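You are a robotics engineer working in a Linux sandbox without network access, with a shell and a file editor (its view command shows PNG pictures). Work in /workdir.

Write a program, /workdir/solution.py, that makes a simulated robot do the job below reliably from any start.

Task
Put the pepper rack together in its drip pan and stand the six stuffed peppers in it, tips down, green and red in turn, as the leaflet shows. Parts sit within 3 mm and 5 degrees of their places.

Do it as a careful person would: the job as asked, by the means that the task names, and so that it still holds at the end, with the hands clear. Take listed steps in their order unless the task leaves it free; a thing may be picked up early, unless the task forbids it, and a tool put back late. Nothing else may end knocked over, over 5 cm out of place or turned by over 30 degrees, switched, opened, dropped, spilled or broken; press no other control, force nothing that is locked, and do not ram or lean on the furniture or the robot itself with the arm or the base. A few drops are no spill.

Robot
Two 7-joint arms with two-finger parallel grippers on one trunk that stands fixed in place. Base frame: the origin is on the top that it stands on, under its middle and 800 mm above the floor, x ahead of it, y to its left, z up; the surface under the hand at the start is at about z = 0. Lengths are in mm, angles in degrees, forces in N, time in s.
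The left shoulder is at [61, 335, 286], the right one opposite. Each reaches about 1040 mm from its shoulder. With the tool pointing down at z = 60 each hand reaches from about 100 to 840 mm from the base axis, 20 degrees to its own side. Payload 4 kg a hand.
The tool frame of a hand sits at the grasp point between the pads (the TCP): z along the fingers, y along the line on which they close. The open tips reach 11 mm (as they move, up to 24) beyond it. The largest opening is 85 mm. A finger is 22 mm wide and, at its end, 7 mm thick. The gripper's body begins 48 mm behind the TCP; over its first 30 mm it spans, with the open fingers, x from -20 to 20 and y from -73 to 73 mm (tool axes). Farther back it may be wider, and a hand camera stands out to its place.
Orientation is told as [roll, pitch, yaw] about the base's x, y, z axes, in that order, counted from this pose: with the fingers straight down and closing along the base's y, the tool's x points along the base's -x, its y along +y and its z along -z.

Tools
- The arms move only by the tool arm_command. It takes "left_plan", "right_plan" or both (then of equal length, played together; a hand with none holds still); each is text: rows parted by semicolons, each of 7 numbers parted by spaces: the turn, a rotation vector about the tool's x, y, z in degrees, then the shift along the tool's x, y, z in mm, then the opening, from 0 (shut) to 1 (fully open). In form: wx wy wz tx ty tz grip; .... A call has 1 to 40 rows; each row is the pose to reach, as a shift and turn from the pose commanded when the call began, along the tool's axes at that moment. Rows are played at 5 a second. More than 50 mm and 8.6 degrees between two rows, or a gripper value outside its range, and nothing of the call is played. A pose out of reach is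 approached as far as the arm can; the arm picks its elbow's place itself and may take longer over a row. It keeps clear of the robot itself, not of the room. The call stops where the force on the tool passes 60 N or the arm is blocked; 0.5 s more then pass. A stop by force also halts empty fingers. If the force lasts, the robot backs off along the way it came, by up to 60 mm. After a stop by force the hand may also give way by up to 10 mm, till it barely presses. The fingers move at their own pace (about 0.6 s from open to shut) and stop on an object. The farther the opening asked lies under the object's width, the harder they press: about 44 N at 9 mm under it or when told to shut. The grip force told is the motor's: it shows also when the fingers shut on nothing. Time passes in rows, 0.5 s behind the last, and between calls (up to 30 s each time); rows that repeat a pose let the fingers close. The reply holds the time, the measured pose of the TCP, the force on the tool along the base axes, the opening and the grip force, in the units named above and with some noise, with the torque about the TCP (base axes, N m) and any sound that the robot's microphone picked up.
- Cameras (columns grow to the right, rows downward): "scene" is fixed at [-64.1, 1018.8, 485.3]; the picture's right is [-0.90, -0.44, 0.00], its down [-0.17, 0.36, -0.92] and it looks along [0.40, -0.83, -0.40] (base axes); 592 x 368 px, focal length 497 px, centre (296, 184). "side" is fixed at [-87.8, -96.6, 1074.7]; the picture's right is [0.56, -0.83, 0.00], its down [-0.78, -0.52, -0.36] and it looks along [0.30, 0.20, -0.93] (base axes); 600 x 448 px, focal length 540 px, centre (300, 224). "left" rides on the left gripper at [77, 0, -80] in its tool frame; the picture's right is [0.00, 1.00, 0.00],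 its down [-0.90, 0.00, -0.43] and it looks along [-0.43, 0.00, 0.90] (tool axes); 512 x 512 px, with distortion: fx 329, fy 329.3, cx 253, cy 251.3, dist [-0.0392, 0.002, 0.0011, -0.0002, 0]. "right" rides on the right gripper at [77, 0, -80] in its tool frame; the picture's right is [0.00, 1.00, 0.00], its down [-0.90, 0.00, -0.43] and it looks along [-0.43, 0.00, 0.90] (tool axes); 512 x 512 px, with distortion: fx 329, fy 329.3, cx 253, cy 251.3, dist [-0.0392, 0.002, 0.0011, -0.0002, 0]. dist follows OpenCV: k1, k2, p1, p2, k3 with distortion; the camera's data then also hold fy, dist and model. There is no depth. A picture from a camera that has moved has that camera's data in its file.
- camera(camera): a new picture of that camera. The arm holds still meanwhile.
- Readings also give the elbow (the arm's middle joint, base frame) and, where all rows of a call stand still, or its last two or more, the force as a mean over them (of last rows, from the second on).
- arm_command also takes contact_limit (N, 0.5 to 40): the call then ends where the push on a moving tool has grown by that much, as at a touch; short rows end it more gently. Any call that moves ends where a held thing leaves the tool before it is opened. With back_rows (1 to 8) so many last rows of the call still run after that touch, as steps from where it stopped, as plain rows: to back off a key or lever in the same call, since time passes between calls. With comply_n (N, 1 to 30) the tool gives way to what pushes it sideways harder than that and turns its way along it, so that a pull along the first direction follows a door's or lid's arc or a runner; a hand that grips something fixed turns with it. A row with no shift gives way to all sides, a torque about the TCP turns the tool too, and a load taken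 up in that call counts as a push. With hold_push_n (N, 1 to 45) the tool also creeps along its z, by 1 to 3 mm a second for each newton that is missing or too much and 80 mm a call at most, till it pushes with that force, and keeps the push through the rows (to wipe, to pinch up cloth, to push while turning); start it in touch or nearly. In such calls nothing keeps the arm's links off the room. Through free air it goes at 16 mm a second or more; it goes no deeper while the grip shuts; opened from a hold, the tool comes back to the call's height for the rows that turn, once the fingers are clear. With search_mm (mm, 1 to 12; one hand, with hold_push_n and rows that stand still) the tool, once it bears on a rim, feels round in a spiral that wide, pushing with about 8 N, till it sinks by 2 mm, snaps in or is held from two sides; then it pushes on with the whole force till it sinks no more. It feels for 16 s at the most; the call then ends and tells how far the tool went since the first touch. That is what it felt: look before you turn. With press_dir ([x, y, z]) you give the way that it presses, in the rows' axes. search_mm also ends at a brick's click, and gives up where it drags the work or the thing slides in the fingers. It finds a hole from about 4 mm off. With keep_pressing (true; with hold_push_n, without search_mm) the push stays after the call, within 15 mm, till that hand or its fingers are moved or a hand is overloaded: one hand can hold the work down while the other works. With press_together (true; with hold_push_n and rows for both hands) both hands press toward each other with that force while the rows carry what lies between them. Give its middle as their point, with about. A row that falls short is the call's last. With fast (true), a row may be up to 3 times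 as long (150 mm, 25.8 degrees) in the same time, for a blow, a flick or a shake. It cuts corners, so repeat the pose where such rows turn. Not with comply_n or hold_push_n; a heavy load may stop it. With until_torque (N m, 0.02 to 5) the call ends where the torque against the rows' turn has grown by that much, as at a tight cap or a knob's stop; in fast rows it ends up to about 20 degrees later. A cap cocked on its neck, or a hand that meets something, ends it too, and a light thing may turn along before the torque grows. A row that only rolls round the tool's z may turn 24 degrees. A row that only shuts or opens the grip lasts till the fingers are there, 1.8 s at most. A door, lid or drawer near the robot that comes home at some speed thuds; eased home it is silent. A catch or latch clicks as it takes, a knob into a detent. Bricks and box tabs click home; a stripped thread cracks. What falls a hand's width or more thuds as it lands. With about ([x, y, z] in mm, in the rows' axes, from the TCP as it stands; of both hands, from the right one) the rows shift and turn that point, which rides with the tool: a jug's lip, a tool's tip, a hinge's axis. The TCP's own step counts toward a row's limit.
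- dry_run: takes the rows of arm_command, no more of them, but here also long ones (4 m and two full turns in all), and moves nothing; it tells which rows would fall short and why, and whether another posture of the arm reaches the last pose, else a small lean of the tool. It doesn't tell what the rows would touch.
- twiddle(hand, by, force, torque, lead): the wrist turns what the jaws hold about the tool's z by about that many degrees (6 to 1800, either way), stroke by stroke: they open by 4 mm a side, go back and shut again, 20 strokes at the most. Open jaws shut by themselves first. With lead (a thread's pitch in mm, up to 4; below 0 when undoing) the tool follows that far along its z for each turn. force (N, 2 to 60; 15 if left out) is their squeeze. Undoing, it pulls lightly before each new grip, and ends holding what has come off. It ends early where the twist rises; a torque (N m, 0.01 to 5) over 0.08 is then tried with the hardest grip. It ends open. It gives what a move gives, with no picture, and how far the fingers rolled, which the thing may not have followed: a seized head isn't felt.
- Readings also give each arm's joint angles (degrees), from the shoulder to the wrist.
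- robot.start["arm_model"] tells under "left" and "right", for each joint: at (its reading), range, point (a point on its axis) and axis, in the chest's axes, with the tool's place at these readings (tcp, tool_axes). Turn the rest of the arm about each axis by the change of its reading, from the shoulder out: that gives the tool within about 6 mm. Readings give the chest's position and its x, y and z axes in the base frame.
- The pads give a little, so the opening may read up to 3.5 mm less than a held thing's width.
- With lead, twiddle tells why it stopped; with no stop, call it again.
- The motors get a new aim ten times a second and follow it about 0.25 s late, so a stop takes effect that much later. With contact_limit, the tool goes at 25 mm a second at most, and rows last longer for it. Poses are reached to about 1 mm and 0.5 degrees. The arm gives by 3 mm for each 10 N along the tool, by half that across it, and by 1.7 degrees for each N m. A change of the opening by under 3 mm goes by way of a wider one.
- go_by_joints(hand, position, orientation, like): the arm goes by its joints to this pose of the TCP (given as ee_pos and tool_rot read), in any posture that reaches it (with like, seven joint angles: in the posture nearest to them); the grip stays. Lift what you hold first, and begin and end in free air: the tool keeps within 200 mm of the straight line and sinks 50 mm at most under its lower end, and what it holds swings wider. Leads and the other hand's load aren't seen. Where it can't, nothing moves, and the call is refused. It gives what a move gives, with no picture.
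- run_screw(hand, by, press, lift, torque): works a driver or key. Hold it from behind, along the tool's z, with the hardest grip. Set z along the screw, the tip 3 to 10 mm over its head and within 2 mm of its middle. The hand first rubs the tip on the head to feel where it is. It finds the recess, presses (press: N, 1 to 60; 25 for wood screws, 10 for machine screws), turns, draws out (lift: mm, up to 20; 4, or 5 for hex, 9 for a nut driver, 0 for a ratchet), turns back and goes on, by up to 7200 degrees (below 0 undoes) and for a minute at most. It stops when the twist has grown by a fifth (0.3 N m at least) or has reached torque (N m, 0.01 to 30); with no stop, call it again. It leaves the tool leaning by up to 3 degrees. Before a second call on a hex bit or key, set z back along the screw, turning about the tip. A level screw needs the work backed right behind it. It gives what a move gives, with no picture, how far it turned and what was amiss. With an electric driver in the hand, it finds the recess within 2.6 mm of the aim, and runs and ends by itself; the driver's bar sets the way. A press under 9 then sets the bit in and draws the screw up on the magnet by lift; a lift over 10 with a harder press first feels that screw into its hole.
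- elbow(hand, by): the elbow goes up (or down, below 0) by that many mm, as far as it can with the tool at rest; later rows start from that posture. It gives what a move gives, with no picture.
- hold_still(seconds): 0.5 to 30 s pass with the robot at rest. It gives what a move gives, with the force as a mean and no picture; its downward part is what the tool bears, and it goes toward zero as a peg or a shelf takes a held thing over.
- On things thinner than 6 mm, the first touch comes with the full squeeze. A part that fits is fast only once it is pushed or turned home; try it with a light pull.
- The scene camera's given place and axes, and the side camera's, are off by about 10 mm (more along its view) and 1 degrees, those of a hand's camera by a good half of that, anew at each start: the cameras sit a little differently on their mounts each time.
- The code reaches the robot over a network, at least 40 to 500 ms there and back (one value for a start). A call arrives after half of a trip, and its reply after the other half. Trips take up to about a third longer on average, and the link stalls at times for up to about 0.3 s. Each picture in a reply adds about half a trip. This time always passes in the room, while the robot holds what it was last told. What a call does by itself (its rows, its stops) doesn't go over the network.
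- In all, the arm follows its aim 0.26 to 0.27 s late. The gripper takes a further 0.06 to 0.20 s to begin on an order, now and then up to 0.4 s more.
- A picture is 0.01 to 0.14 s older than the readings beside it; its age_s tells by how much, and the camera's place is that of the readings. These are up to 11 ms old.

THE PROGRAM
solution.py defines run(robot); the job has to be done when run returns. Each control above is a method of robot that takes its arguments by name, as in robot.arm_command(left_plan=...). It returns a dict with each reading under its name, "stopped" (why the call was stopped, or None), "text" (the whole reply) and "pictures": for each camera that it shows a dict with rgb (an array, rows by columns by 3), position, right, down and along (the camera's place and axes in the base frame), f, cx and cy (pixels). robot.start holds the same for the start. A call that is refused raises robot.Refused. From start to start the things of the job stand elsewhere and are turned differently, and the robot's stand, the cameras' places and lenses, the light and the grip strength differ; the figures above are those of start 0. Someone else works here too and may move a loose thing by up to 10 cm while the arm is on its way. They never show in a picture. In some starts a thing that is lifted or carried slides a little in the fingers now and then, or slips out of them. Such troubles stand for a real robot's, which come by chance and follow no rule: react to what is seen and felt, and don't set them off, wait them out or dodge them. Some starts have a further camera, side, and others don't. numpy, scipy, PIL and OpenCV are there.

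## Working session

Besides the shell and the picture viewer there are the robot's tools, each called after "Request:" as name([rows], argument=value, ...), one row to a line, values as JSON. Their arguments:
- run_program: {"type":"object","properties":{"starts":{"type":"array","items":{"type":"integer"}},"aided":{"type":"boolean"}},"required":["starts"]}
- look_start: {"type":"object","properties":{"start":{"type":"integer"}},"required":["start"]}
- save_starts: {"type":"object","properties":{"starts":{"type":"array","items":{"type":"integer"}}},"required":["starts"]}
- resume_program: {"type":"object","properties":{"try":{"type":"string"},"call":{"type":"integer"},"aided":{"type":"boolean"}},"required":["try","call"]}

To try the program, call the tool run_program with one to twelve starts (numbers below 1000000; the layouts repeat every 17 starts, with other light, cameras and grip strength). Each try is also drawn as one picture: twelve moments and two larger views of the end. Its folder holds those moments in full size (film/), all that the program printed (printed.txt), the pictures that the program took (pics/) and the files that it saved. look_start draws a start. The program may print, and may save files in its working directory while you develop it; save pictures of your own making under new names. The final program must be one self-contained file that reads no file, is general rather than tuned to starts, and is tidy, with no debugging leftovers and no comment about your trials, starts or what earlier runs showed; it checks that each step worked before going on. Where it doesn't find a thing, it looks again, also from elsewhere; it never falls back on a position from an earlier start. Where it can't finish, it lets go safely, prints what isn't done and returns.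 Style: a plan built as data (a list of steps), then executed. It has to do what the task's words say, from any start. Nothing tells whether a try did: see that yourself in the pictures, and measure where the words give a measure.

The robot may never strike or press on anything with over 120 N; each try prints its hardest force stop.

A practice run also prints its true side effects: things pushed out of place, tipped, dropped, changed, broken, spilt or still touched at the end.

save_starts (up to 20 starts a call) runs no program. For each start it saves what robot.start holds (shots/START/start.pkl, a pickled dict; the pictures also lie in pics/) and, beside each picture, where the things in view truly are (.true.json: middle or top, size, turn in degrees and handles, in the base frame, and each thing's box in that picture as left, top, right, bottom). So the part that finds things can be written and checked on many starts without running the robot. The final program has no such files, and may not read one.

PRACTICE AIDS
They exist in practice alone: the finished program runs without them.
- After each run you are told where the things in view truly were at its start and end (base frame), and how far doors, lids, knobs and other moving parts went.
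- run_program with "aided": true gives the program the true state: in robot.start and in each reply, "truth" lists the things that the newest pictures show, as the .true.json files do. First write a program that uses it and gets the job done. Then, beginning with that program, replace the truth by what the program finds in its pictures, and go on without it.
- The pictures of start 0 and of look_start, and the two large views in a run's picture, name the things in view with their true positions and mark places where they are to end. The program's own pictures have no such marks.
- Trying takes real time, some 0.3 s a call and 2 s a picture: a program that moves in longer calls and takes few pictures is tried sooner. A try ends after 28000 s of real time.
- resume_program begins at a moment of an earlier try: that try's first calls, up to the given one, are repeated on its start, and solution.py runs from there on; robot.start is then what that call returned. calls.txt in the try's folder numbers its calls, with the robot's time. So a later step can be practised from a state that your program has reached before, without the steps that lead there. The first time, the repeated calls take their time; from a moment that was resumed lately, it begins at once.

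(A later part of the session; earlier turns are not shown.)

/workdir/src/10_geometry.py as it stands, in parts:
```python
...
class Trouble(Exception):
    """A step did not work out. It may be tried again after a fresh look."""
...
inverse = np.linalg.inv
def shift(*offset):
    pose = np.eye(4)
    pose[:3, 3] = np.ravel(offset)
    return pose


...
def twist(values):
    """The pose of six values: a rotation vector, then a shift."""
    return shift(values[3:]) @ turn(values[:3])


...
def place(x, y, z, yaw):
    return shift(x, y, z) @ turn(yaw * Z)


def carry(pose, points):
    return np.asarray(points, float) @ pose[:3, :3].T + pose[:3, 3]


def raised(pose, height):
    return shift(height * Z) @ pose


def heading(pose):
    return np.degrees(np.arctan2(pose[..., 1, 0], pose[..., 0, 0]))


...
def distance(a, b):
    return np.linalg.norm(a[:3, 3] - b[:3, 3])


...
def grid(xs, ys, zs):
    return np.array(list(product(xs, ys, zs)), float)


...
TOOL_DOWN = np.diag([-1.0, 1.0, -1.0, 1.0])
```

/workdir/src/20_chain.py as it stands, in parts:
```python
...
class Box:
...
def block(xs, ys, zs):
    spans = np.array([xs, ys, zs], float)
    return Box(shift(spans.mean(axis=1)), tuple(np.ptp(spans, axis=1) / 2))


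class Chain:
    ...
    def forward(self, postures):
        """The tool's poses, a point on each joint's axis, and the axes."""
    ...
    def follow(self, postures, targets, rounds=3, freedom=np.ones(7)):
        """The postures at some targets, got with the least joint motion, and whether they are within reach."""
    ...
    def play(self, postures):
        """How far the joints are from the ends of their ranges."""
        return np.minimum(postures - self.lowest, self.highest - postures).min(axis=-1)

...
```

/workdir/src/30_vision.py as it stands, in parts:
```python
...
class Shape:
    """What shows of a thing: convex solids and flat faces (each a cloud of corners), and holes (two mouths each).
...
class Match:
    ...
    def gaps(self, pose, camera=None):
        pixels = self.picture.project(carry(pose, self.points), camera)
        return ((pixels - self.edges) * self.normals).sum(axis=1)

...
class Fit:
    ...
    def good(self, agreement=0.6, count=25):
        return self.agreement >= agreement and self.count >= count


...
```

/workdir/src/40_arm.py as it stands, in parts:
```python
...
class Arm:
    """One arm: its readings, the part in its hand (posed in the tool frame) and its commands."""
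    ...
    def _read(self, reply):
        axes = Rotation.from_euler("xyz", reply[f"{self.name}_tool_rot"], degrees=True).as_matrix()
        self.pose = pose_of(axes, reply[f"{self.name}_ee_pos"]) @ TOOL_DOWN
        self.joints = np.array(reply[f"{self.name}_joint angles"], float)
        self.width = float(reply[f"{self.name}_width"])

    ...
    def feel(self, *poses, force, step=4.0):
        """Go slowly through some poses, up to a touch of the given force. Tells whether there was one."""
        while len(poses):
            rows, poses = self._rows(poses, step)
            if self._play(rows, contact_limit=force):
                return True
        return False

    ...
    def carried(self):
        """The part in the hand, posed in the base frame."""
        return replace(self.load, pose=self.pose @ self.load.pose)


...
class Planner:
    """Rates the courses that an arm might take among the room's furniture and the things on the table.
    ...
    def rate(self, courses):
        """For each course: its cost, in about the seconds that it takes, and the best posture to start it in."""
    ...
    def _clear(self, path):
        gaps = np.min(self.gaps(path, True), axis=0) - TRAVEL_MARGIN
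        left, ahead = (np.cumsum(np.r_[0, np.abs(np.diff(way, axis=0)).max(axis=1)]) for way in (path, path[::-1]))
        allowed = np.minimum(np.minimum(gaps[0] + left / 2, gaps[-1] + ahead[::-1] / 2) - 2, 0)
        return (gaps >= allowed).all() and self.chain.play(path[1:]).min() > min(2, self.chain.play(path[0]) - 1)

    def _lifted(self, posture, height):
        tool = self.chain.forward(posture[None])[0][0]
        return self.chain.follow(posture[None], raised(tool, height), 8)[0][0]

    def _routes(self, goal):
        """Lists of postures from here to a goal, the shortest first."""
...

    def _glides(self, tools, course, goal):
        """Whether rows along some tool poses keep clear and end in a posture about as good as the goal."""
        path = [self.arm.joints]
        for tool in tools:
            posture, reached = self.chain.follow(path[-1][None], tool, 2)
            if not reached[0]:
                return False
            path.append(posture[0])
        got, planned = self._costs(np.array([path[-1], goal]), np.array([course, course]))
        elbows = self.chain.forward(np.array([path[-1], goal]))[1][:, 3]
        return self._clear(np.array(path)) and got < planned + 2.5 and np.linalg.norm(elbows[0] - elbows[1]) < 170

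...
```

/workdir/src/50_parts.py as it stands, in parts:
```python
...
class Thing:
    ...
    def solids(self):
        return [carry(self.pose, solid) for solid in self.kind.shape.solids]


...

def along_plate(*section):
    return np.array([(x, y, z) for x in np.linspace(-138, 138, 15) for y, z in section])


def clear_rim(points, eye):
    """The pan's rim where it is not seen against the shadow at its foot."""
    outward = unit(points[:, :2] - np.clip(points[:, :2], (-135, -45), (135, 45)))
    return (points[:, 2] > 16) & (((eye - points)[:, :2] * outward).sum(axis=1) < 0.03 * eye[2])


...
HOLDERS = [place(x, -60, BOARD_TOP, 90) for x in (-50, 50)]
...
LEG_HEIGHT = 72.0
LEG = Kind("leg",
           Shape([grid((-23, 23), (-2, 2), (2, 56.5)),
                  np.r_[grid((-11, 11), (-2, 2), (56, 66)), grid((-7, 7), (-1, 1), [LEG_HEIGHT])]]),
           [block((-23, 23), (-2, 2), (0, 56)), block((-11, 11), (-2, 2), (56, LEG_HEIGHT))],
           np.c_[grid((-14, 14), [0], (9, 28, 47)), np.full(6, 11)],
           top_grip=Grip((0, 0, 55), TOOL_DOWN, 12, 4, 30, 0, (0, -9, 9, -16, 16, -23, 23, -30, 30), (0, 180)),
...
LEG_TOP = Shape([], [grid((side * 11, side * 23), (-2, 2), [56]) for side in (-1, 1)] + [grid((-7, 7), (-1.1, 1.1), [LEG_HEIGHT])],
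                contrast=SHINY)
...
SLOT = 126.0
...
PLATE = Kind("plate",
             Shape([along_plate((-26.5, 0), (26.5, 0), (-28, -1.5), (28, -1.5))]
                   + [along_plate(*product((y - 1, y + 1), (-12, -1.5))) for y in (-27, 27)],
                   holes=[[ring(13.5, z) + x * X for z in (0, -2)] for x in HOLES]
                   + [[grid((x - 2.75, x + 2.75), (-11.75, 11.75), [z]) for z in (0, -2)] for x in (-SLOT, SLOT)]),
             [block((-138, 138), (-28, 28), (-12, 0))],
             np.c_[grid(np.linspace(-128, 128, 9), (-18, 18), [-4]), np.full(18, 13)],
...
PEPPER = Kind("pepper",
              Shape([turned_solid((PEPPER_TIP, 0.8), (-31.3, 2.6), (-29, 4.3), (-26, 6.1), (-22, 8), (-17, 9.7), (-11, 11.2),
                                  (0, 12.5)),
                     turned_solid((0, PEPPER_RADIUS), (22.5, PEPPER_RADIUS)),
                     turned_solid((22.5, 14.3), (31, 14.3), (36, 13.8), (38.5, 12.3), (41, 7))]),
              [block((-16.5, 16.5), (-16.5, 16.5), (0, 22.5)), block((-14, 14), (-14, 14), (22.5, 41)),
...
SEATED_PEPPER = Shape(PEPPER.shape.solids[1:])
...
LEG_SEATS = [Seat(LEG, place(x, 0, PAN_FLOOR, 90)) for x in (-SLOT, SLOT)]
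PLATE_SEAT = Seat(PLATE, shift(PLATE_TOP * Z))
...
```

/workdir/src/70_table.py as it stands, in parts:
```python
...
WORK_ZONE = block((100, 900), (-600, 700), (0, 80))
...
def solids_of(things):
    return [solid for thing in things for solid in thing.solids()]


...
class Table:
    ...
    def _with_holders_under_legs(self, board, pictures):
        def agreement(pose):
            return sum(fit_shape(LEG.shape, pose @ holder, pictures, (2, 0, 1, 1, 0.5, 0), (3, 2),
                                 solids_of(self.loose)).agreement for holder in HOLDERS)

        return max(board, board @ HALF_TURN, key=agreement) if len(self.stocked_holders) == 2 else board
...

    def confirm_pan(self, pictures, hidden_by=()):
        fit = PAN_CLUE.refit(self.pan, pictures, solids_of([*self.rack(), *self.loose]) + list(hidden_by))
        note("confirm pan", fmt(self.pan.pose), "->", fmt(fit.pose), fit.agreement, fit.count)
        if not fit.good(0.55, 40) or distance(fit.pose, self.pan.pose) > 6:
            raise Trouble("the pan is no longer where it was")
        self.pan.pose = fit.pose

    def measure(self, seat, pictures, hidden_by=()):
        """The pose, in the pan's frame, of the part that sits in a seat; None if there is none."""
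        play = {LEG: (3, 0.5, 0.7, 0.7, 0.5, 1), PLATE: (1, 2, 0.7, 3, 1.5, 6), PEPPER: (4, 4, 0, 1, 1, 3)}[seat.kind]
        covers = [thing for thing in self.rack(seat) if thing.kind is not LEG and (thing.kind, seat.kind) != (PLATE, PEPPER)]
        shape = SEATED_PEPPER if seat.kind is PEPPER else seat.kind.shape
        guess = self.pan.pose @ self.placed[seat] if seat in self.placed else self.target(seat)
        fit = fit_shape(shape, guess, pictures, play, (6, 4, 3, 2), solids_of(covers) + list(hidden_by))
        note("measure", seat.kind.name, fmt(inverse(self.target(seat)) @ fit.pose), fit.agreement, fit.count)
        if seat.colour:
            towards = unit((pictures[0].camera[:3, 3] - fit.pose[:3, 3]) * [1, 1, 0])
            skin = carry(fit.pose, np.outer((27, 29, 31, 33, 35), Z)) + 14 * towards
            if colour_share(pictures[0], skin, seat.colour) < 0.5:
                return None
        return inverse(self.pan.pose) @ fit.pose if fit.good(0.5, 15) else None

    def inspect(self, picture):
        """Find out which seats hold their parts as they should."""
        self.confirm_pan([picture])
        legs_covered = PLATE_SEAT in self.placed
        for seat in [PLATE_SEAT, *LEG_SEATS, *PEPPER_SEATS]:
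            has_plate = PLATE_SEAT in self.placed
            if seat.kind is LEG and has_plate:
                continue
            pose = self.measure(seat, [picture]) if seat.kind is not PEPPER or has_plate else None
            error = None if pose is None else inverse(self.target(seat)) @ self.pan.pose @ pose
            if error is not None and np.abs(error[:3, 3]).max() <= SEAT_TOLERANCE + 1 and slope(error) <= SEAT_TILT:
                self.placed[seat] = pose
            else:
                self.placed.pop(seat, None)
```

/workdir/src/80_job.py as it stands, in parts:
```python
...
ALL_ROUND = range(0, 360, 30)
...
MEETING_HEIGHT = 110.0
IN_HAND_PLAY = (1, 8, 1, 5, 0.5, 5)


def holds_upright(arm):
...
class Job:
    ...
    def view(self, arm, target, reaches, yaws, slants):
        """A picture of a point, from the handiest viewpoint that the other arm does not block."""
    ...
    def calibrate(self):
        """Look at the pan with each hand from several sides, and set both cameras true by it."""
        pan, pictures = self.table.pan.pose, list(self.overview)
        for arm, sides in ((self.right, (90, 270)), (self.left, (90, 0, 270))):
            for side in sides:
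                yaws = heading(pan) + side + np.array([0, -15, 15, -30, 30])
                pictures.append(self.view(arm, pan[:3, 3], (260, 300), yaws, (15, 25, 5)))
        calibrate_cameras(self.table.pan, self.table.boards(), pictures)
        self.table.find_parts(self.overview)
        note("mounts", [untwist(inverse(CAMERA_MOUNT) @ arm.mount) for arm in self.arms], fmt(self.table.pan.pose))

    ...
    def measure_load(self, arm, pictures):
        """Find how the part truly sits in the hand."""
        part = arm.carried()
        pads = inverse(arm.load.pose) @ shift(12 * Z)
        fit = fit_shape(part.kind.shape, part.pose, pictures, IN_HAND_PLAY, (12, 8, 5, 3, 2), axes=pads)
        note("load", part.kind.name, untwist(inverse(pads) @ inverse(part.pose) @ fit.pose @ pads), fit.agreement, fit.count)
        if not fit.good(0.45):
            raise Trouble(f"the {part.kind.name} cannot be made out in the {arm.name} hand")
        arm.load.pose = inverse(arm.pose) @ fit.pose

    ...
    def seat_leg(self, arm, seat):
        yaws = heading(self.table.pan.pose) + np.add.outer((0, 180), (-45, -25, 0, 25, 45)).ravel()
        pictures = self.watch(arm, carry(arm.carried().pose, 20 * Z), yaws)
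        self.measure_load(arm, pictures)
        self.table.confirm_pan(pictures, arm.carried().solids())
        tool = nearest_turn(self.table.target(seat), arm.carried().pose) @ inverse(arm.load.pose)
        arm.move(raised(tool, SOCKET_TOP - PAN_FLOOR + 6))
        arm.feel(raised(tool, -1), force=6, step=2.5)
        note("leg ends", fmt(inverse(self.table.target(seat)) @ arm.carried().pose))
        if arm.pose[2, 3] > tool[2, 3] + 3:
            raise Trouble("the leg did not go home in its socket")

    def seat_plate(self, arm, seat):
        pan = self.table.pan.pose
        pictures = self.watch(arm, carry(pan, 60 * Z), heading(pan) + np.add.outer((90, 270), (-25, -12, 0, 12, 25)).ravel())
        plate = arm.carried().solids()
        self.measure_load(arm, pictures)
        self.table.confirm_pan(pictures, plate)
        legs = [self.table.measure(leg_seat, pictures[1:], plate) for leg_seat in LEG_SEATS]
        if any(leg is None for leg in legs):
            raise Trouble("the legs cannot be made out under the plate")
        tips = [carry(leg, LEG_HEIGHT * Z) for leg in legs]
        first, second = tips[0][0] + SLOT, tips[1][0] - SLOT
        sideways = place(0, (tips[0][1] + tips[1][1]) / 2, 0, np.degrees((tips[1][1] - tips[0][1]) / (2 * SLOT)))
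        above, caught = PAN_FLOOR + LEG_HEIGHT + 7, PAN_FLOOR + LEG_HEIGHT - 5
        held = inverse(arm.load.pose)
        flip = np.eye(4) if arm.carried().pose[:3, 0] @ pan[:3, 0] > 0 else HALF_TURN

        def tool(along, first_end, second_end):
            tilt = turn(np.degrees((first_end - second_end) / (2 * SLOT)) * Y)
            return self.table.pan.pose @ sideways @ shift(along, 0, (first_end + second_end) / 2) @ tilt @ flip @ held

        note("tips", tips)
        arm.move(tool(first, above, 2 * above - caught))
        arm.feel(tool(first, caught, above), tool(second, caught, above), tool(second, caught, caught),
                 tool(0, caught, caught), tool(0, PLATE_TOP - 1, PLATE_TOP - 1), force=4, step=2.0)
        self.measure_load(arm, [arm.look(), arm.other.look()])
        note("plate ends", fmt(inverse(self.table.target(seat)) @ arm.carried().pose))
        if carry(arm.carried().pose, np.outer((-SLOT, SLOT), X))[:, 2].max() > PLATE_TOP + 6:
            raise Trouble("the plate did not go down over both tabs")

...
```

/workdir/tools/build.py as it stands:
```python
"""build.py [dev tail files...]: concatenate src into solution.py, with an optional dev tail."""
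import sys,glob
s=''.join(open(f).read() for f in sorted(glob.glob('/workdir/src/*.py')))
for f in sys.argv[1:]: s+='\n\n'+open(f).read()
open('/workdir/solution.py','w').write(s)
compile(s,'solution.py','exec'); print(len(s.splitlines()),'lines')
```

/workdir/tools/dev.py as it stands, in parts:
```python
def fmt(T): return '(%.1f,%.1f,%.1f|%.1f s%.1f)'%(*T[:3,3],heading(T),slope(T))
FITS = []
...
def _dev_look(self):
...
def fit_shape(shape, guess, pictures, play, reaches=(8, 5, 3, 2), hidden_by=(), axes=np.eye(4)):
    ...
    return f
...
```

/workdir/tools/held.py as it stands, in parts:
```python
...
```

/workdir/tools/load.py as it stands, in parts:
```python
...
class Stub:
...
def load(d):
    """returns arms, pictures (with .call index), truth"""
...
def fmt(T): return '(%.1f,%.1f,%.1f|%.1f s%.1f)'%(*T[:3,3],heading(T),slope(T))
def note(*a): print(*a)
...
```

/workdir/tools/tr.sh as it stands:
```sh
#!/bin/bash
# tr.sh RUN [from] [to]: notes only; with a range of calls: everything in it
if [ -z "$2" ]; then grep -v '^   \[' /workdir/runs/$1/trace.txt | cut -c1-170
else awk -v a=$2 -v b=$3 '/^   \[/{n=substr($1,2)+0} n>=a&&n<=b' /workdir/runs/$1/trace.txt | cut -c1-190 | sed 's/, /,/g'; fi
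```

View /workdir/view/b.png

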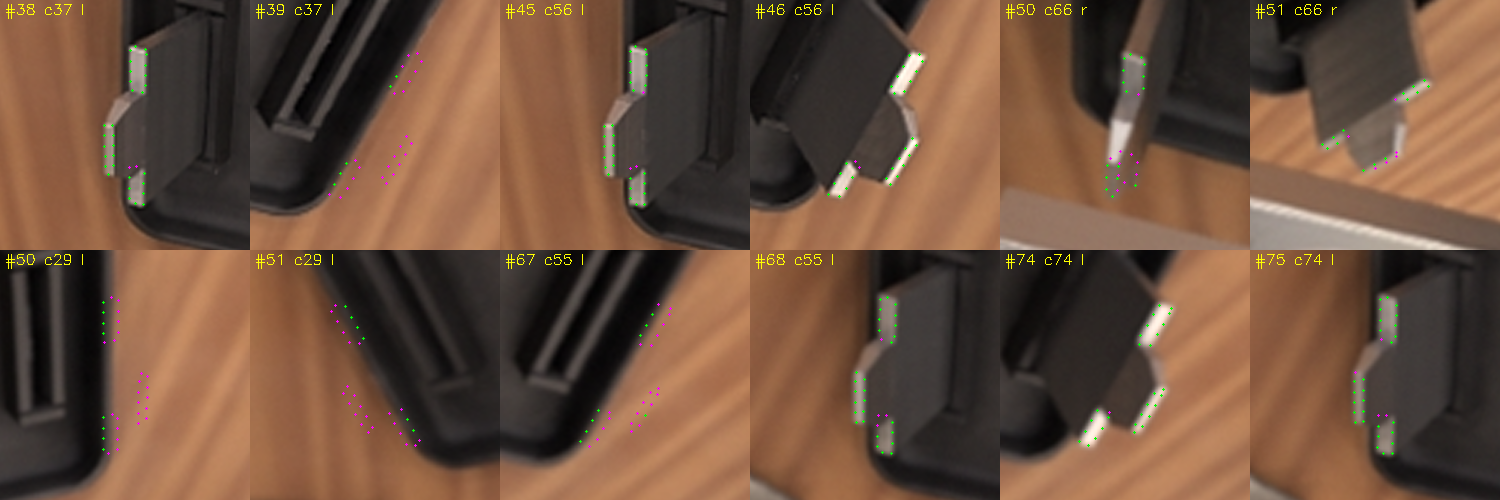

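View /workdir/view/a.png

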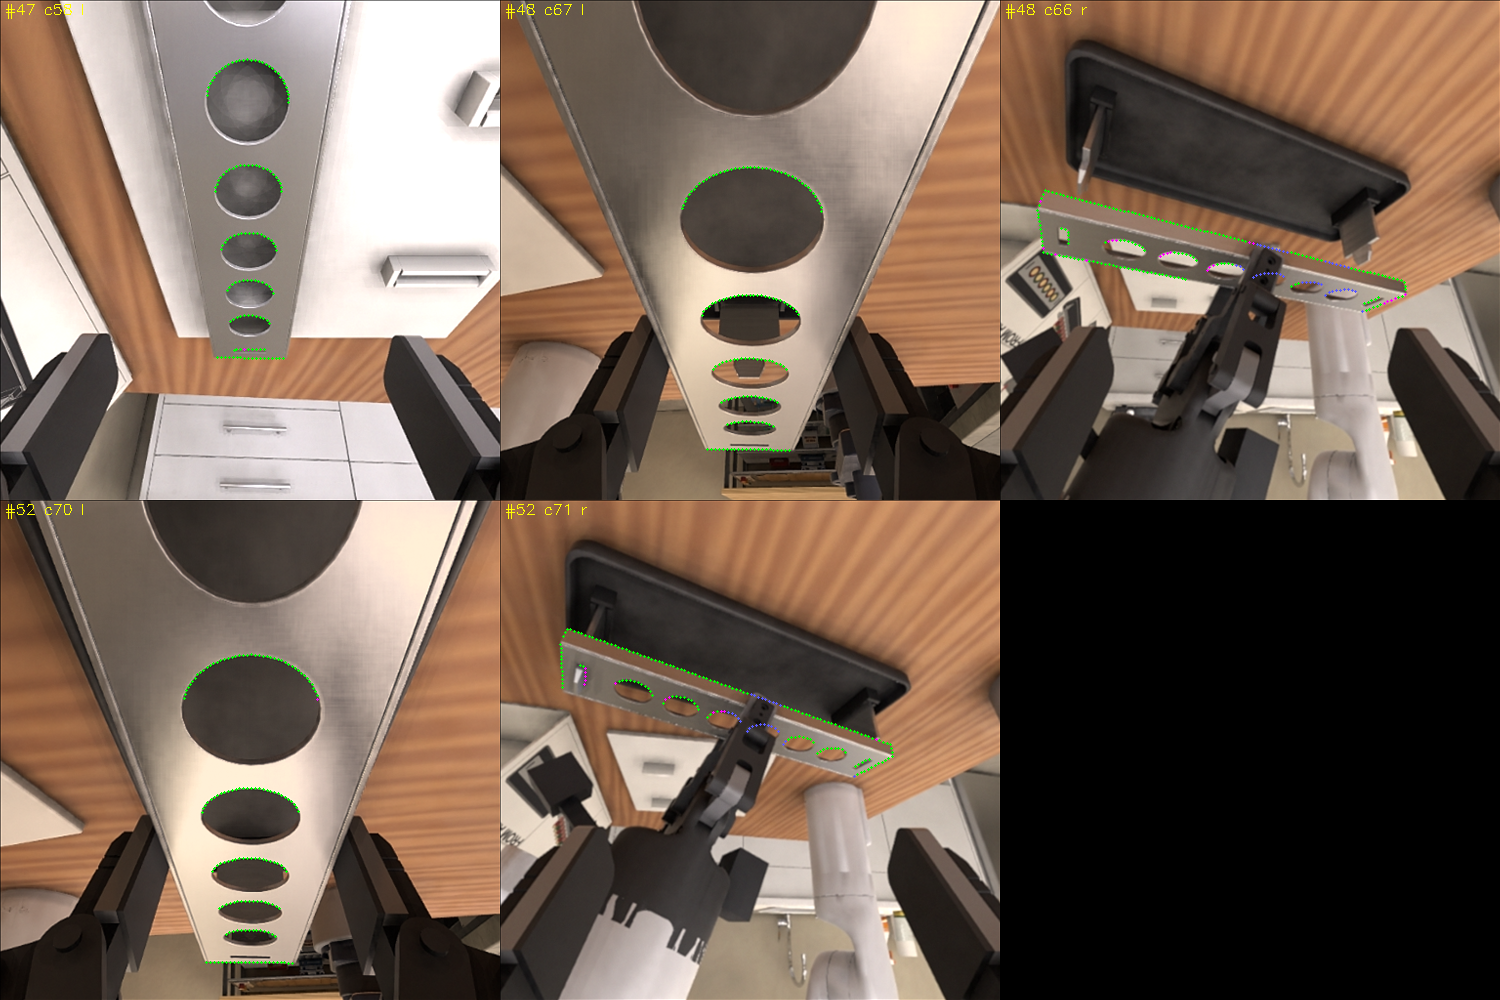

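```bash
cd /workdir && python3 - <<'E'
s=open('src/50_parts.py').read()
i=s.index('             Shape([along_plate'); j=s.index('                   holes=')
s=s[:i]+'''             Shape([np.concatenate([grid(np.linspace(-138, 138, 15), (-y, y), [z]) for y, z in ((26.5, 0), (28, -1.5), (28, -12))])],
'''+s[j:]
s=s.replace("for x in (-SLOT, SLOT)]),\n             [block((-138","for x in (-SLOT, SLOT)],\n                   shown=lambda points, eye: (points[:, 2] > -3) | (np.abs(points[:, 1]) > 26)),\n             [block((-138")
i=s.index('def along_plate'); j=s.index('def clear_rim')
s=s[:i]+s[j:]
open('src/50_parts.py','w').write(s)
E
cat >> tools/dev.py <<'E'
STATES = []
_travel = Planner.travel
def _dev_travel(self, courses, extra_costs=0.0):
    try: return _travel(self, courses, extra_costs)
    except NoWay:
        note('noway', self.arm.name, len(STATES), 'finite', int(np.isfinite(self.rate(courses)[0] + extra_costs).sum()), 'of', len(courses))
        STATES.append(dict(name=self.arm.name, call=len(self.arm.robot.log), courses=np.array(courses), extra=extra_costs, hand=self.hand, load=self.load, others=self.others,
                           furniture=[(b.pose, b.half) for b in self.furniture], things=[(b.pose, b.half) for b in self.things]))
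        pickle.dump(STATES, open('noway.pkl', 'wb')); raise
Planner.travel = _dev_travel
E
cat >> tools/load.py <<'E'
def arms_at(d,call):
    st,log=pickle.load(open(f'/workdir/runs/{d}/log.pkl','rb')); rb=Stub(st); L,R=Arm(rb,'left'),Arm(rb,'right'); L.other,R.other=R,L
    for n,k,r in log[:call]:
        if n!='camera' and not isinstance(r,str): L._read(r); R._read(r)
    L.aim,R.aim=L.pose,R.pose
    return {'left':L,'right':R}
def explain(pl,courses,extra=0,top=2):
    costs,post=pl.rate(courses); costs=costs+extra; print('finite',np.isfinite(costs).sum(),'of',len(costs),'start',pl.arm.joints,'gaps',np.ravel(pl.gaps(pl.arm.joints[None],True)))
    for i in np.argsort(costs)[:top]:
        print(' goal',post[i],'%.1f'%costs[i],fmt(courses[i][0]))
        for route in pl._routes(post[i]):
            path=np.concatenate([route[:1],*[np.linspace(a,b,int(abs(b-a).max()/3)+2)[1:] for a,b in zip(route,route[1:])]])
            w,c=pl.gaps(path,True); print('   ',len(route),pl._clear(path),'wide %.0f@%d close %.0f@%d of %d play %.0f'%(w.min(),w.argmin(),c.min(),c.argmin(),len(w),pl.chain.play(path).min()))
def noway(d,k):
    s=pickle.load(open(f'/workdir/runs/{d}/noway.pkl','rb'))[k]; pl=Planner(arms_at(d,s['call'])[s['name']],[],[])
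    pl.hand,pl.load,pl.others=s['hand'],s['load'],s['others']; pl.furniture=[Box(*b) for b in s['furniture']]; pl.things=[Box(*b) for b in s['things']]
    return pl,s['courses'],s['extra']
E
tools/tr.sh 010_start0 36 48; cat > tools/t.py <<'E'
exec(open('tools/load.py').read())
A=arms_at('010_start0',45); pl=Planner(A['right'],[block((640,1500),(-1500,1500),(0,900))],[WORK_ZONE])
explain(pl,[[place(x,-y,300,yaw)@TOOL_DOWN] for x,y,yaw in product((290,360),(400,460),ALL_ROUND)])
E
python3 tools/t.py
```

```text
   [36] t86 left rows7 [197.4,507.8,136.0] [0.4,-23.1,-168.1] w 3.8 40.0 F [-0.1,0.3,-0.7]  
   [37] t91 left rows18 [412.9,147.5,102.9] [0.1,-23.0,112.8] w 3.8 40.1 F [-0.4,-0.6,-0.4]  
   [38] t96 right rows20 [293.8,103.0,198.7] [-0.2,-34.7,22.9] w 85.0 0.1 F [0.1,-0.9,-0.3]  
   [39] pic right
   [40] pic left
load leg [-0.1  0.2  0.2 -0.7  0.1 -2.2] 0.99 96 #53
confirm pan (294.5,103.3,-0.0|22.6 s0.0) -> (293.9,104.5,-0.0|22.6 s0.0) 1.0 138 #54
   [41] t98 left rows3 [412.3,149.2,89.9] [0.1,-23.1,112.8] w 3.8 39.8 F [-1.3,-0.7,-0.2]  
   [42] t101 left rows9 feel [412.7,148.2,71.3] [0.1,-23.3,112.8] w 3.8 39.6 F [-0.3,-0.3,1.2] stopped in row 9 (left hand): the force on the tool changed by as much as was asked; the 
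leg ends (-0.0,-0.2,2.2|-179.8 s0.3)
   [43] t102 left rows2 [412.7,148.2,71.3] [0.1,-23.3,112.8] w 30.0 0.1 F [1.1,0.2,-0.1]  
   [44] t104 left rows7 [412.0,148.5,131.4] [0.1,-23.3,112.8] w 30.0 0.0 F [0.2,0.1,0.3]  
   [45] t106 left rows2 [411.9,148.5,131.2] [0.1,-23.3,112.8] w 85.1 0.1 F [-0.4,0.0,-0.8]  
!! the right arm has no clear way to its goal
   [46] t113 left rows10 [360.1,400.3,298.9] [-0.2,0.2,149.6] w 85.1 0.1 F [0.1,0.3,-0.2]  
   [47] t118 right rows22 [425.0,-306.0,307.2] [12.3,7.2,-147.9] w 85.0 0.1 F [0.6,-0.6,-1.0]  
   [48] t121 right rows7 [417.2,-349.9,340.7] [0.0,15.5,-179.8] w 85.0 0.1 F [0.0,0.2,0.6]  
finite 47 of 48 start [ 47.9  27.6 -42.3 113.2  70.   52.4  69.2] gaps [ 37.67 106.17]
 goal [-17.02  -8.2    0.12 115.36   0.01  72.84 137.15] 2.0 (290.0,-400.0,300.0|120.0 s180.0)
    2 False wide 4@2 close 106@0 of 25 play 30
    3 False wide 2@2 close 106@0 of 29 play 30
    3 False wide 13@8 close 106@0 of 26 play 30
    4 False wide 7@8 close 106@0 of 30 play 30
    3 False wide -4@4 close 106@0 of 33 play 22
    3 False wide 18@11 close 106@0 of 29 play 30
    4 False wide 8@11 close 106@0 of 37 play 22
    3 False wide -27@4 close 106@0 of 40 play 3
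    3 False wide 7@15 close 106@0 of 33 play 30
    4 False wide -8@17 close 106@0 of 48 play 3
    5 False wide 6@9 close 106@0 of 42 play 30
    5 False wide 1@9 close 106@0 of 53 play 30
    5 False wide 12@9 close 106@0 of 36 play 30
    5 False wide 8@14 close 106@0 of 50 play 16
    5 False wide 4@14 close 106@0 of 61 play 16
    5 False wide 11@13 close 106@0 of 49 play 16
 goal [-17.01  -8.2    0.12 115.36   0.01  72.84 107.14] 2.0 (290.0,-400.0,300.0|90.0 s180.0)
    2 False wide 3@2 close 106@0 of 25 play 30
    3 False wide 1@2 close 106@0 of 29 play 30
    3 False wide 9@8 close 106@0 of 26 play 30
    4 False wide 5@8 close 106@0 of 30 play 30
    3 False wide -8@4 close 106@0 of 33 play 22
    3 False wide 15@11 close 106@0 of 29 play 30
    4 False wide 5@11 close 106@0 of 37 play 22
    3 False wide -31@4 close 106@0 of 40 play 3
    3 False wide 5@17 close 106@0 of 33 play 30
    4 False wide -12@16 close 106@0 of 48 play 3
    5 False wide 4@9 close 106@0 of 37 play 30
    5 False wide 1@9 close 106@0 of 43 play 30
    5 False wide 7@9 close 106@0 of 36 play 30
    5 False wide 6@14 close 106@0 of 49 play 16
    5 False wide 4@14 close 106@0 of 51 play 16
    5 False wide 8@14 close 106@0 of 49 play 16
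```

```bash
cd /workdir && python3 - <<'E'
s=open('src/40_arm.py').read()
i=s.index('    def _lifted'); j=s.index('    def _glides')
s=s[:i]+'''    def _detours(self, posture):
        """A posture, and some near it with the tool raised, drawn back or taken towards the arm's own side."""
        tool = self.chain.forward(posture[None])[0][0]
        aside = np.sign(self.chain.points[0, 1]) * Y
        offsets = [50 * Z, -100 * tool[:3, 2], 120 * Z, 110 * aside + 30 * Z, 110 * (aside - X) + 60 * Z, 220 * Z]
        postures, reached = self.chain.follow(np.tile(posture, (len(offsets), 1)),
                                              np.array([shift(offset) @ tool for offset in offsets]), 8)
        return [[]] + [[detour] for detour in postures[reached]]

    def _routes(self, goal):
        """Lists of postures from here to a goal, the shortest first."""
        start = self.arm.joints
        homes = [[]] + [[np.r_[0, 5, 0, 105, 0, 70, roll]] for roll in np.linspace(start[6], goal[6], 3)]
        routes = [[start, *out, *home, *back, goal]
                  for out, home, back in product(self._detours(start), homes, self._detours(goal))]
        return sorted(routes, key=lambda route: np.linalg.norm(np.diff(route, axis=0), axis=1).sum() + 5 * len(route))

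'''+s[j:]
open('src/40_arm.py','w').write(s)

s=open('src/70_table.py').read()
s=s.replace('''            return sum(fit_shape(LEG.shape, pose @ holder, pictures, (2, 0, 1, 1, 0.5, 0), (3, 2),
                                 solids_of(self.loose)).agreement for holder in HOLDERS)
''','''            fits = [fit_shape(LEG.shape, pose @ holder, pictures, (0.5, 0, 0.5, 0.5, 0.5, 0), (3, 2), solids_of(self.loose))
                    for holder in HOLDERS]
            note("holders", [(round(fit.agreement, 2), fit.count) for fit in fits], heading(pose))
            return sum((fit.agreement - 0.5) * fit.count for fit in fits) + 8 * pose[0, 1]
''')
s=s.replace('''play = {LEG: (3, 0.5, 0.7, 0.7, 0.5, 1),''','''play = {LEG: (2, 0.3, 0.3, 0.7, 0.5, 1),''')
s=s.replace("shape = SEATED_PEPPER if seat.kind is PEPPER else seat.kind.shape","shape = {LEG: LEG_TOP, PLATE: PLATE.shape, PEPPER: SEATED_PEPPER}[seat.kind]")
s=s.replace('''    def confirm_pan(self, pictures, hidden_by=()):
''','''    def sight_pan(self, pictures, hidden_by=(), tolerance=6.0):
''').replace('''distance(fit.pose, self.pan.pose) > 6:
            raise Trouble("the pan is no longer where it was")
        self.pan.pose = fit.pose
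''','''distance(fit.pose, self.pan.pose) > tolerance:
            raise Trouble("the pan is no longer where it was")
        return fit.pose
''').replace("        self.confirm_pan([picture])\n        legs_covered = PLATE_SEAT in self.placed\n","        self.pan.pose = self.sight_pan([picture])\n")
open('src/70_table.py','w').write(s)

s=open('src/80_job.py').read()
s=s.replace('''        for arm, sides in ((self.right, (90, 270)), (self.left, (90, 0, 270))):
            for side in sides:
                yaws = heading(pan) + side + np.array([0, -15, 15, -30, 30])
                pictures.append(self.view(arm, pan[:3, 3], (260, 300), yaws, (15, 25, 5)))
''','''        for arm in (self.right, self.left):
            yaws = heading(pan) + np.array([90, 270, 70, 110, 250, 290])
            for _ in range(2):
                pictures.append(self.view(arm, pan[:3, 3], (260, 300), yaws, (8, 15, 25)))
                yaws = heading(arm.pose @ TOOL_DOWN) + 180 + np.array([0, -20, 20, -40, 40])
''')
s=s.replace('''        fit = fit_shape(part.kind.shape, part.pose, pictures, IN_HAND_PLAY, (12, 8, 5, 3, 2), axes=pads)
''','''        fit = fit_shape(part.kind.shape, part.pose, pictures, IN_HAND_PLAY, (5, 3, 2), axes=pads)
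        if not fit.good(0.8):
            guesses = [part.pose @ pads @ twist(slide) @ inverse(pads) for slide in SLIDES]
            others = [fit_shape(part.kind.shape, guess, pictures, IN_HAND_PLAY, (10, 6, 3, 2), axes=pads) for guess in guesses]
            best = max(others, key=lambda other: other.agreement)
            note("slides", fit.agreement, best.agreement)
            fit = best if best.agreement > fit.agreement + 0.06 else fit
''')
s=s.replace("IN_HAND_PLAY = (1, 8, 1, 5, 0.5, 5)\n","IN_HAND_PLAY = (1, 8, 1, 5, 0.5, 5)\nSLIDES = [np.array([0, swing, 0, across, 0, out]) for swing, across, out in product((-10, 0, 10), (-5, 0, 5), (0, 6))]\n")
s=s.replace("        self.table.confirm_pan(pictures, arm.carried().solids())\n","        self.table.pan.pose = self.table.sight_pan(pictures, arm.carried().solids())\n")
s=s.replace('''        arm.feel(raised(tool, -1), force=6, step=2.5)''','''        arm.feel(raised(tool, -4), force=5, step=2.5)''').replace("if arm.pose[2, 3] > tool[2, 3] + 3:","if arm.pose[2, 3] > tool[2, 3] + 6:")
i=s.index('        plate = arm.carried().solids()'); j=s.index('        first, second = tips')
s=s[:i]+'''        self.measure_load(arm, pictures)
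        self.table.sight_pan(pictures[1:], arm.carried().solids(), 2.0)
        tips = [carry(self.table.placed[leg_seat], LEG_HEIGHT * Z) for leg_seat in LEG_SEATS]
'''+s[j:]
open('src/80_job.py','w').write(s)
E
python3 tools/t.py | head -8; python3 tools/build.py tools/rec.py tools/dev.py
```

```text
finite 47 of 48 start [ 47.9  27.6 -42.3 113.2  70.   52.4  69.2] gaps [ 37.67 106.17]
 goal [-17.02  -8.2    0.12 115.36   0.01  72.84 137.15] 2.0 (290.0,-400.0,300.0|120.0 s180.0)
    2 False wide 4@2 close 106@0 of 25 play 30
    3 False wide 13@8 close 106@0 of 26 play 30
    3 False wide -13@6 close 106@0 of 29 play 30
    3 False wide 18@11 close 106@0 of 29 play 30
    3 False wide 2@3 close 106@0 of 31 play 30
    3 False wide 2@2 close 106@0 of 29 play 30
1595 linesTraceback (most recent call last):
  File "/workdir/tools/t.py", line 3, in <module>
    explain(pl,[[place(x,-y,300,yaw)@TOOL_DOWN] for x,y,yaw in product((290,360),(400,460),ALL_ROUND)])
    ~~~~~~~^^^^^^^^^^^^^^^^^^^^^^^^^^^^^^^^^^^^^^^^^^^^^^^^^^^^^^^^^^^^^^^^^^^^^^^^^^^^^^^^^^^^^^^^^^^^
  File "<string>", line 65, in explain
BrokenPipeError: [Errno 32] Broken pipe
```

Request:
run_program(starts=[0,3], aided=true)

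```text
start 0: the program ran to its end; ended at 175 s after 73 calls; force stops 0; side effects: popper plate is still touched; picture: runs/011_start0/film.png
truly, at the start (base frame, mm): drip pan middle [294.0, 104.0, 10.0], turned -157.0 degrees; rack leg middle [193.0, 507.0, 44.0], turned -78.0 degrees; rack leg middle [213.0, 409.0, 44.0], turned -78.0 degrees; holed rack plate middle [311.0, 481.0, 22.0], turned -78.0 degrees; green stuffed pepper middle [270.0, -148.0, 24.0], turned -101.0 degrees; red stuffed pepper middle [256.0, -222.0, 24.0], turned -101.0 degrees; green stuffed pepper middle [369.0, -244.0, 24.0], turned -101.0 degrees; red stuffed pepper middle [242.0, -296.0, 24.0], turned -101.0 degrees; green stuffed pepper middle [355.0, -317.0, 24.0], turned -101.0 degrees; red stuffed pepper middle [383.0, -170.0, 24.0], turned -101.0 degrees; pepper board middle [316.0, -237.0, 6.0], turned -101.0 degrees; leaflet middle [519.0, 463.0, 133.0], turned -90.0 degrees
truly, at the end (base frame, mm): drip pan middle [294.0, 104.0, 10.0], turned -157.0 degrees; rack leg middle [411.0, 153.0, 40.0], turned -157.0 degrees; rack leg middle [178.0, 56.0, 40.0], turned -158.0 degrees; holed rack plate middle [295.0, 104.0, 113.0], turned -158.0 degrees; green stuffed pepper middle [270.0, -148.0, 24.0], turned -101.0 degrees; red stuffed pepper middle [256.0, -222.0, 24.0], turned -101.0 degrees; green stuffed pepper middle [369.0, -244.0, 24.0], turned -101.0 degrees; red stuffed pepper middle [242.0, -296.0, 24.0], turned -101.0 degrees; green stuffed pepper middle [355.0, -317.0, 24.0], turned -101.0 degrees; red stuffed pepper middle [383.0, -170.0, 24.0], turned -101.0 degrees; pepper board middle [316.0, -237.0, 6.0], turned -101.0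 degrees; rack board middle [262.0, 471.0, 13.0], turned -78.0 degrees; leaflet middle [519.0, 463.0, 133.0], turned -90.0 degrees
lay the plate over the tabs: the plate did not go down over both tabs
lay the plate over the tabs: the right arm has no clear way to its goal
not done: lay the plate over the tabs
not done: stand a green pepper in hole 1
not done: stand a green pepper in hole 3
not done: stand a green pepper in hole 5
not done: stand a red pepper in hole 2
not done: stand a red pepper in hole 4
not done: stand a red pepper in hole 6
not done: take the hands clear

start 3: the program ran to its end; ended at 313 s after 130 calls; force stops 0; side effects: pepper is still touched; picture: runs/011_start3/film.png
truly, at the start (base frame, mm): drip pan middle [289.0, 66.0, 10.0], turned -10.0 degrees; rack leg middle [236.0, 396.0, 44.0], turned -84.0 degrees; rack leg middle [247.0, 296.0, 44.0], turned -84.0 degrees; holed rack plate middle [350.0, 358.0, 22.0], turned -84.0 degrees; green stuffed pepper middle [259.0, -188.0, 24.0], turned -103.0 degrees; red stuffed pepper middle [242.0, -262.0, 24.0], turned -103.0 degrees; green stuffed pepper middle [355.0, -287.0, 24.0], turned -103.0 degrees; red stuffed pepper middle [226.0, -335.0, 24.0], turned -103.0 degrees; green stuffed pepper middle [338.0, -360.0, 24.0], turned -103.0 degrees; red stuffed pepper middle [371.0, -213.0, 24.0], turned -103.0 degrees; pepper board middle [302.0, -278.0, 6.0], turned -103.0 degrees; leaflet middle [551.0, 406.0, 133.0], turned -88.0 degrees
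truly, at the end (base frame, mm): drip pan middle [289.0, 66.0, 10.0], turned -10.0 degrees; rack leg middle [165.0, 88.0, 40.0], turned 170.0 degrees; rack leg middle [413.0, 45.0, 40.0], turned 170.0 degrees; holed rack plate middle [289.0, 66.0, 56.0], turned -10.0 degrees; green stuffed pepper middle [259.0, -188.0, 24.0], turned -103.0 degrees; red stuffed pepper middle [242.0, -262.0, 24.0], turned -103.0 degrees; green stuffed pepper middle [378.0, 49.0, 66.0], turned 164.0 degrees; red stuffed pepper middle [226.0, -335.0, 24.0], turned -103.0 degrees; green stuffed pepper middle [386.0, 51.0, 138.0], turned -158.0 degrees; red stuffed pepper middle [371.0, -213.0, 24.0], turned -103.0 degrees; pepper board middle [302.0, -278.0, 6.0], turned -103.0 degrees; rack board middle [301.0, 352.0, 13.0], turned -84.0 degrees; leaflet middle [551.0, 406.0, 133.0], turned -88.0 degrees
stand a green pepper in hole 1: the pepper does not sit as it should
stand a green pepper in hole 1: the pepper did not go into its hole
not done: stand a green pepper in hole 1
not done: stand a green pepper in hole 3
not done: stand a green pepper in hole 5
not done: stand a red pepper in hole 2
not done: stand a red pepper in hole 4
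not done: stand a red pepper in hole 6
not done: take the hands clear
```

```bash
cd /workdir && tools/tr.sh 011_start0 | head -8;  tools/tr.sh 011_start0 61 80; python3 tools/held.py 011_start0 plate; echo; tools/tr.sh 011_start3 | head -5;  tools/tr.sh 011_start3 66 112
```

```text
== find the pan and the parts
holders [(0.4, 5), (0.29, 7)] 101.65
holders [(0.41, 34), (0.73, 30)] -78.35
== set the cameras true
holders [(0.54, 35), (0.77, 31)] -78.06
holders [(0.4, 5), (0.43, 7)] 101.94
mounts [array([ 0.1,  0.8,  0. , -1. ,  0.5,  5.9]), array([ 0.8,  0.1, -0.5,  0.1,  4.8, -0.4])] (294.0,104.5,0.0|22.5 s0.0)
== stand leg 1 in its socket
   [61] t149 left rows2 [309.9,483.3,36.3] [1.5,-12.6,-78.6] w 56.1 44.3 F [-0.3,-1.1,1.7]  
   [62] t151 left rows7 [309.2,483.4,96.0] [1.6,-12.6,-78.6] w 56.1 43.1 F [-0.9,0.1,-1.7]  
   [63] t155 left rows15 [297.3,103.8,127.9] [0.3,-11.7,-157.5] w 56.1 43.8 F [0.5,-0.5,-2.3]  
   [64] t160 right rows21 [323.0,-45.9,179.8] [0.0,-44.6,100.6] w 85.0 0.1 F [0.3,0.3,0.2]  
   [65] pic right
   [66] pic left
slides 0.5 0.55
load plate [ 0.3 -0.7 -0.4 -0.1  0.2 -0.1] 0.5 542 #65
confirm pan (293.8,104.0,0.0|22.5 s0.0) -> (293.4,104.4,0.0|22.2 s0.0) 1.0 95 #66
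tips [array([-125.6,   0.5,  76.4]),array([125.9,  0.2, 76.2])]
   [67] t163 left rows3 [296.4,105.8,99.4] [0.2,-8.7,-158.0] w 56.1 44.0 F [-0.2,-0.2,-2.1]  
   [68] t167 left rows15 feel [295.8,105.2,78.6] [0.5,-11.7,-157.8] w 56.1 43.7 F [-0.3,-0.1,0.0] stopped in row 13 (left hand): the force on the tool changed by as much as was asked; 
   [69] pic left
   [70] pic right
slides 0.43 0.79
load plate [ 0.5 -2.7  0.4  1.3 -0.  -2.7] 0.79 542 #85
plate ends (1.3,0.0,9.3|-0.4 s3.1)
!! the plate did not go down over both tabs
   [71] t171 left rows6 [296.4,104.3,127.2] [0.1,-11.4,-157.7] w 56.1 43.7 F [-0.1,-0.5,-2.0]  
   [72] t174 right rows13 [297.9,-232.9,340.9] [-0.1,15.7,150.2] w 85.0 0.0 F [0.5,-0.5,-0.3]  
   [73] pic right
noway right 0 finite 0 of 48
!! the right arm has no clear way to its goal
65 left holed rack plate [295.0, 103.0, 114.0] -157.0 1 [105.0, 122.0] tcp [297.3 104.2 127.9] in tool [ 0.29  0.18 14.14]
66 left holed rack plate [295.0, 103.0, 114.0] -157.0 1 [105.0, 122.0] tcp [297.3 104.2 127.9] in tool [ 0.29  0.18 14.14]
69 left holed rack plate [294.0, 104.0, 64.0] -158.0 3 [50.0, 79.0] tcp [295.8 105.2  78.6] in tool [ 0.88  0.3  14.73]
70 left holed rack plate [294.0, 104.0, 65.0] -158.0 3 [50.0, 79.0] tcp [295.8 105.2  78.6] in tool [ 0.68  0.31 13.75]
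73 left holed rack plate [295.0, 104.0, 113.0] -158.0 3 [99.0, 126.0] tcp [296.4 104.4 127.1] in tool [ 1.37 -0.19 14.11]

== find the pan and the parts
holders [(0.4, 10), (0.17, 6)] 96.0
holders [(0.53, 30), (0.51, 47)] -84.0
== set the cameras true
holders [(0.73, 30), (0.73, 48)] -83.86
   [66] t172 left rows15 feel [294.5,65.7,70.0] [-0.2,-23.9,170.1] w 56.0 30.7 F [0.3,-0.2,-2.2] stopped in row 15 (left hand): the force on the tool changed by as much as was asked; t
   [67] pic left
   [68] pic right
slides 0.72 0.72
load plate [ 0.8  0.  -0.2  0.1  0.  -0. ] 0.72 522 #85
plate ends (0.8,-0.2,0.6|-0.0 s1.0)
   [69] t176 left rows2 [294.6,65.6,70.2] [-0.2,-23.8,170.1] w 72.4 0.0 F [-0.3,-1.1,0.1]  
   [70] t179 left rows6 [295.5,65.6,129.1] [-0.2,-23.8,170.1] w 72.4 0.0 F [0.3,-0.7,0.9]  
   [71] t180 left rows2 [295.4,65.6,128.9] [-0.2,-23.9,170.1] w 85.2 0.0 F [-0.6,0.7,-0.9]  
   [72] t184 left rows12 [290.5,35.7,221.5] [-0.2,-4.6,95.1] w 85.2 0.0 F [0.7,-0.4,-0.6]  
   [73] pic left
confirm pan (289.2,66.4,0.0|170.2 s0.0) -> (289.1,66.4,0.0|170.2 s0.0) 1.0 106 #86
measure plate (-0.5,-0.3,0.3|-0.4 s1.2) 0.96 338 #87
measure pepper (-1.4,-1.0,4.0|-0.1 s10.6) 0.33 45 #88
measure pepper (-1.5,-1.4,3.5|0.1 s11.1) 0.28 39 #89
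measure pepper (0.2,-1.9,3.6|0.0 s12.4) 0.24 34 #90
measure pepper (1.5,-1.1,3.0|0.1 s11.5) 0.3 37 #91
measure pepper (1.6,-0.7,3.6|0.5 s12.5) 0.29 38 #92
measure pepper (1.0,-0.6,3.8|0.0 s4.7) 0.27 45 #93
== stand a green pepper in hole 1
   [74] t188 right rows11 [353.7,-285.8,97.1] [-0.1,-10.3,167.6] w 85.1 0.0 F [-0.7,1.0,0.7]  
   [75] pic right
confirm pepper (359.7,-288.1,24.0|-102.6 s89.6) -> (358.7,-287.9,23.1|-102.6 s89.8) 0.8 91 #94
   [76] t191 right rows3 [351.7,-286.3,81.6] [-0.1,-10.3,167.5] w 85.1 0.0 F [-0.4,-0.1,-0.1]  
   [77] t192 right rows2 [351.8,-286.3,81.7] [-0.1,-10.3,167.5] w 55.2 0.0 F [0.3,-0.3,0.3]  
   [78] t196 right rows12 feel [355.3,-289.0,36.3] [-0.1,-10.3,167.5] w 55.2 0.1 F [-0.4,0.3,0.0]  
   [79] t198 right rows2 [355.3,-289.1,36.3] [-0.1,-10.3,167.5] w 32.0 18.3 F [0.5,-0.1,0.2]  
   [80] t200 right rows7 [355.5,-288.9,95.4] [-0.1,-10.2,167.5] w 32.0 18.3 F [-0.1,-0.2,0.2]  
   [81] t205 right rows14 [521.2,-257.5,122.7] [0.1,-57.5,90.0] w 32.0 17.4 F [0.1,0.9,-0.6]  
   [82] t209 left rows14 [520.7,-178.3,190.3] [42.8,0.2,-179.9] w 85.2 0.1 F [0.6,0.9,0.5]  
   [83] pic right
   [84] pic left
slides 0.72 0.75
load pepper [ 0.  -0.8 -0.3 -0.9  0.2 -0.8] 0.72 86 #113
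   [85] t213 left rows3 [519.8,-195.9,173.6] [41.6,0.2,-179.8] w 85.2 0.0 F [0.1,1.0,0.6]  
   [86] t214 left rows2 [519.8,-196.2,172.8] [41.6,0.2,-179.8] w 47.1 0.1 F [0.3,0.2,0.3]  
   [87] t217 left rows9 feel [520.5,-219.3,146.7] [41.1,0.1,-179.9] w 47.1 0.0 F [-0.5,0.1,0.0]  
   [88] t220 left rows2 [520.6,-219.1,147.0] [41.1,0.1,-179.9] w 29.0 17.8 F [0.0,0.1,-0.6]  
   [89] t222 right rows2 [521.1,-257.5,122.5] [0.2,-57.9,90.0] w 54.8 0.0 F [0.1,-0.8,-0.1]  
   [90] t224 right rows6 [520.6,-308.9,155.2] [0.1,-57.8,89.9] w 54.8 0.0 F [0.6,0.1,1.3]  
   [91] t227 left rows10 [378.9,49.7,189.7] [-1.0,-0.4,149.8] w 29.0 17.9 F [-0.1,-0.5,-0.4]  
   [92] pic left
load pepper [-0.4  1.8  0.  -2.7  0.1  2.6] 0.8 55 #114
measure plate (-0.2,-0.6,0.3|-0.3 s1.4) 0.98 129 #115
   [93] t229 left rows4 [380.4,48.5,148.7] [-1.8,-2.2,149.7] w 29.0 18.2 F [0.4,0.5,-0.5]  
   [94] t233 left rows13 feel [381.0,47.6,112.8] [-1.8,-2.2,149.7] w 29.0 17.4 F [-0.7,0.9,-0.2]  
pepper ends (-0.7,0.5,1.1|-20.2 s0.2)
   [95] t235 left rows2 [381.2,47.4,113.0] [-1.8,-2.2,149.7] w 46.6 0.0 F [-0.4,-0.2,1.1]  
   [96] t237 left rows6 [381.2,47.4,171.4] [-1.8,-2.2,149.7] w 46.6 0.0 F [0.1,-0.4,-0.1]  
   [97] t239 left rows2 [381.3,47.5,171.3] [-1.5,-2.6,149.7] w 85.3 0.0 F [-0.5,-1.4,0.4]  
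   [98] t242 left rows9 [290.9,36.4,221.4] [-0.1,-4.5,95.3] w 85.3 0.2 F [0.0,0.3,0.9]  
   [99] pic left
confirm pan (289.1,66.4,0.0|170.2 s0.0) -> (288.8,66.4,0.0|170.2 s0.0) 1.0 96 #116
measure plate (-0.5,-0.3,0.2|-0.4 s1.4) 0.98 310 #117
measure pepper (-1.1,-1.3,1.7|-0.3 s9.6) 0.45 44 #118
measure pepper (-0.7,-1.8,3.8|0.1 s9.6) 0.33 40 #119
measure pepper (1.0,-1.8,3.3|-0.0 s10.9) 0.25 36 #120
measure pepper (1.8,-0.9,2.9|-0.0 s9.6) 0.26 39 #121
measure pepper (1.5,-0.8,3.7|0.6 s12.0) 0.26 38 #122
measure pepper (1.2,-0.1,3.5|0.0 s2.9) 0.36 44 #123
!! the pepper does not sit as it should
   [100] t244 right rows2 [520.6,-308.7,155.0] [0.1,-57.8,89.9] w 85.1 0.0 F [0.0,-0.1,0.6]  
   [101] t248 right rows15 [296.8,-231.3,340.0] [-0.1,15.5,149.7] w 85.1 0.1 F [-0.3,0.3,0.4]  
   [102] pic right
   [103] t252 left rows6 [331.3,92.6,341.4] [-0.2,15.7,119.8] w 85.3 0.0 F [0.3,0.4,0.1]  
   [104] pic left
   [105] t257 left JOINTS [296.8,427.4,340.6] [-0.1,15.7,149.7] w 85.3 0.1 F [-0.1,-0.3,0.0]  
   [107] pic left
   [108] t266 left rows14 [294.4,35.0,219.1] [0.1,-4.5,95.4] w 85.3 0.1 F [0.1,-0.5,-0.1]  
   [109] pic left
confirm pan (289.9,66.3,0.0|170.3 s0.0) -> (289.1,66.4,0.0|170.3 s0.0) 0.93 105 #132
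measure plate (-0.4,-0.4,-0.2|-0.4 s1.4) 0.94 337 #133
measure pepper (-1.5,-0.4,-0.1|-0.2 s6.8) 0.62 45 #134
measure pepper (-1.0,-1.7,4.0|-0.0 s11.9) 0.34 38 #135
measure pepper (2.3,-1.0,2.0|-0.2 s9.6) 0.24 38 #136
measure pepper (1.9,-0.9,2.7|0.1 s11.0) 0.35 37 #137
measure pepper (1.5,-0.7,3.8|0.4 s10.0) 0.25 40 #138
measure pepper (0.5,-0.5,3.5|-0.0 s2.4) 0.3 46 #139
== stand a green pepper in hole 1
   [110] t270 right rows10 [337.6,-360.7,98.8] [-0.1,-10.1,167.7] w 85.1 0.0 F [0.8,0.3,0.3]  
   [111] pic right
confirm pepper (343.3,-361.4,24.4|-102.0 s89.9) -> (342.4,-361.0,23.5|-102.7 s90.3) 0.75 89 #140
   [112] t272 right rows3 [337.1,-360.4,81.0] [0.2,-9.4,167.2] w 85.1 0.0 F [1.5,-0.4,-0.9]  
```

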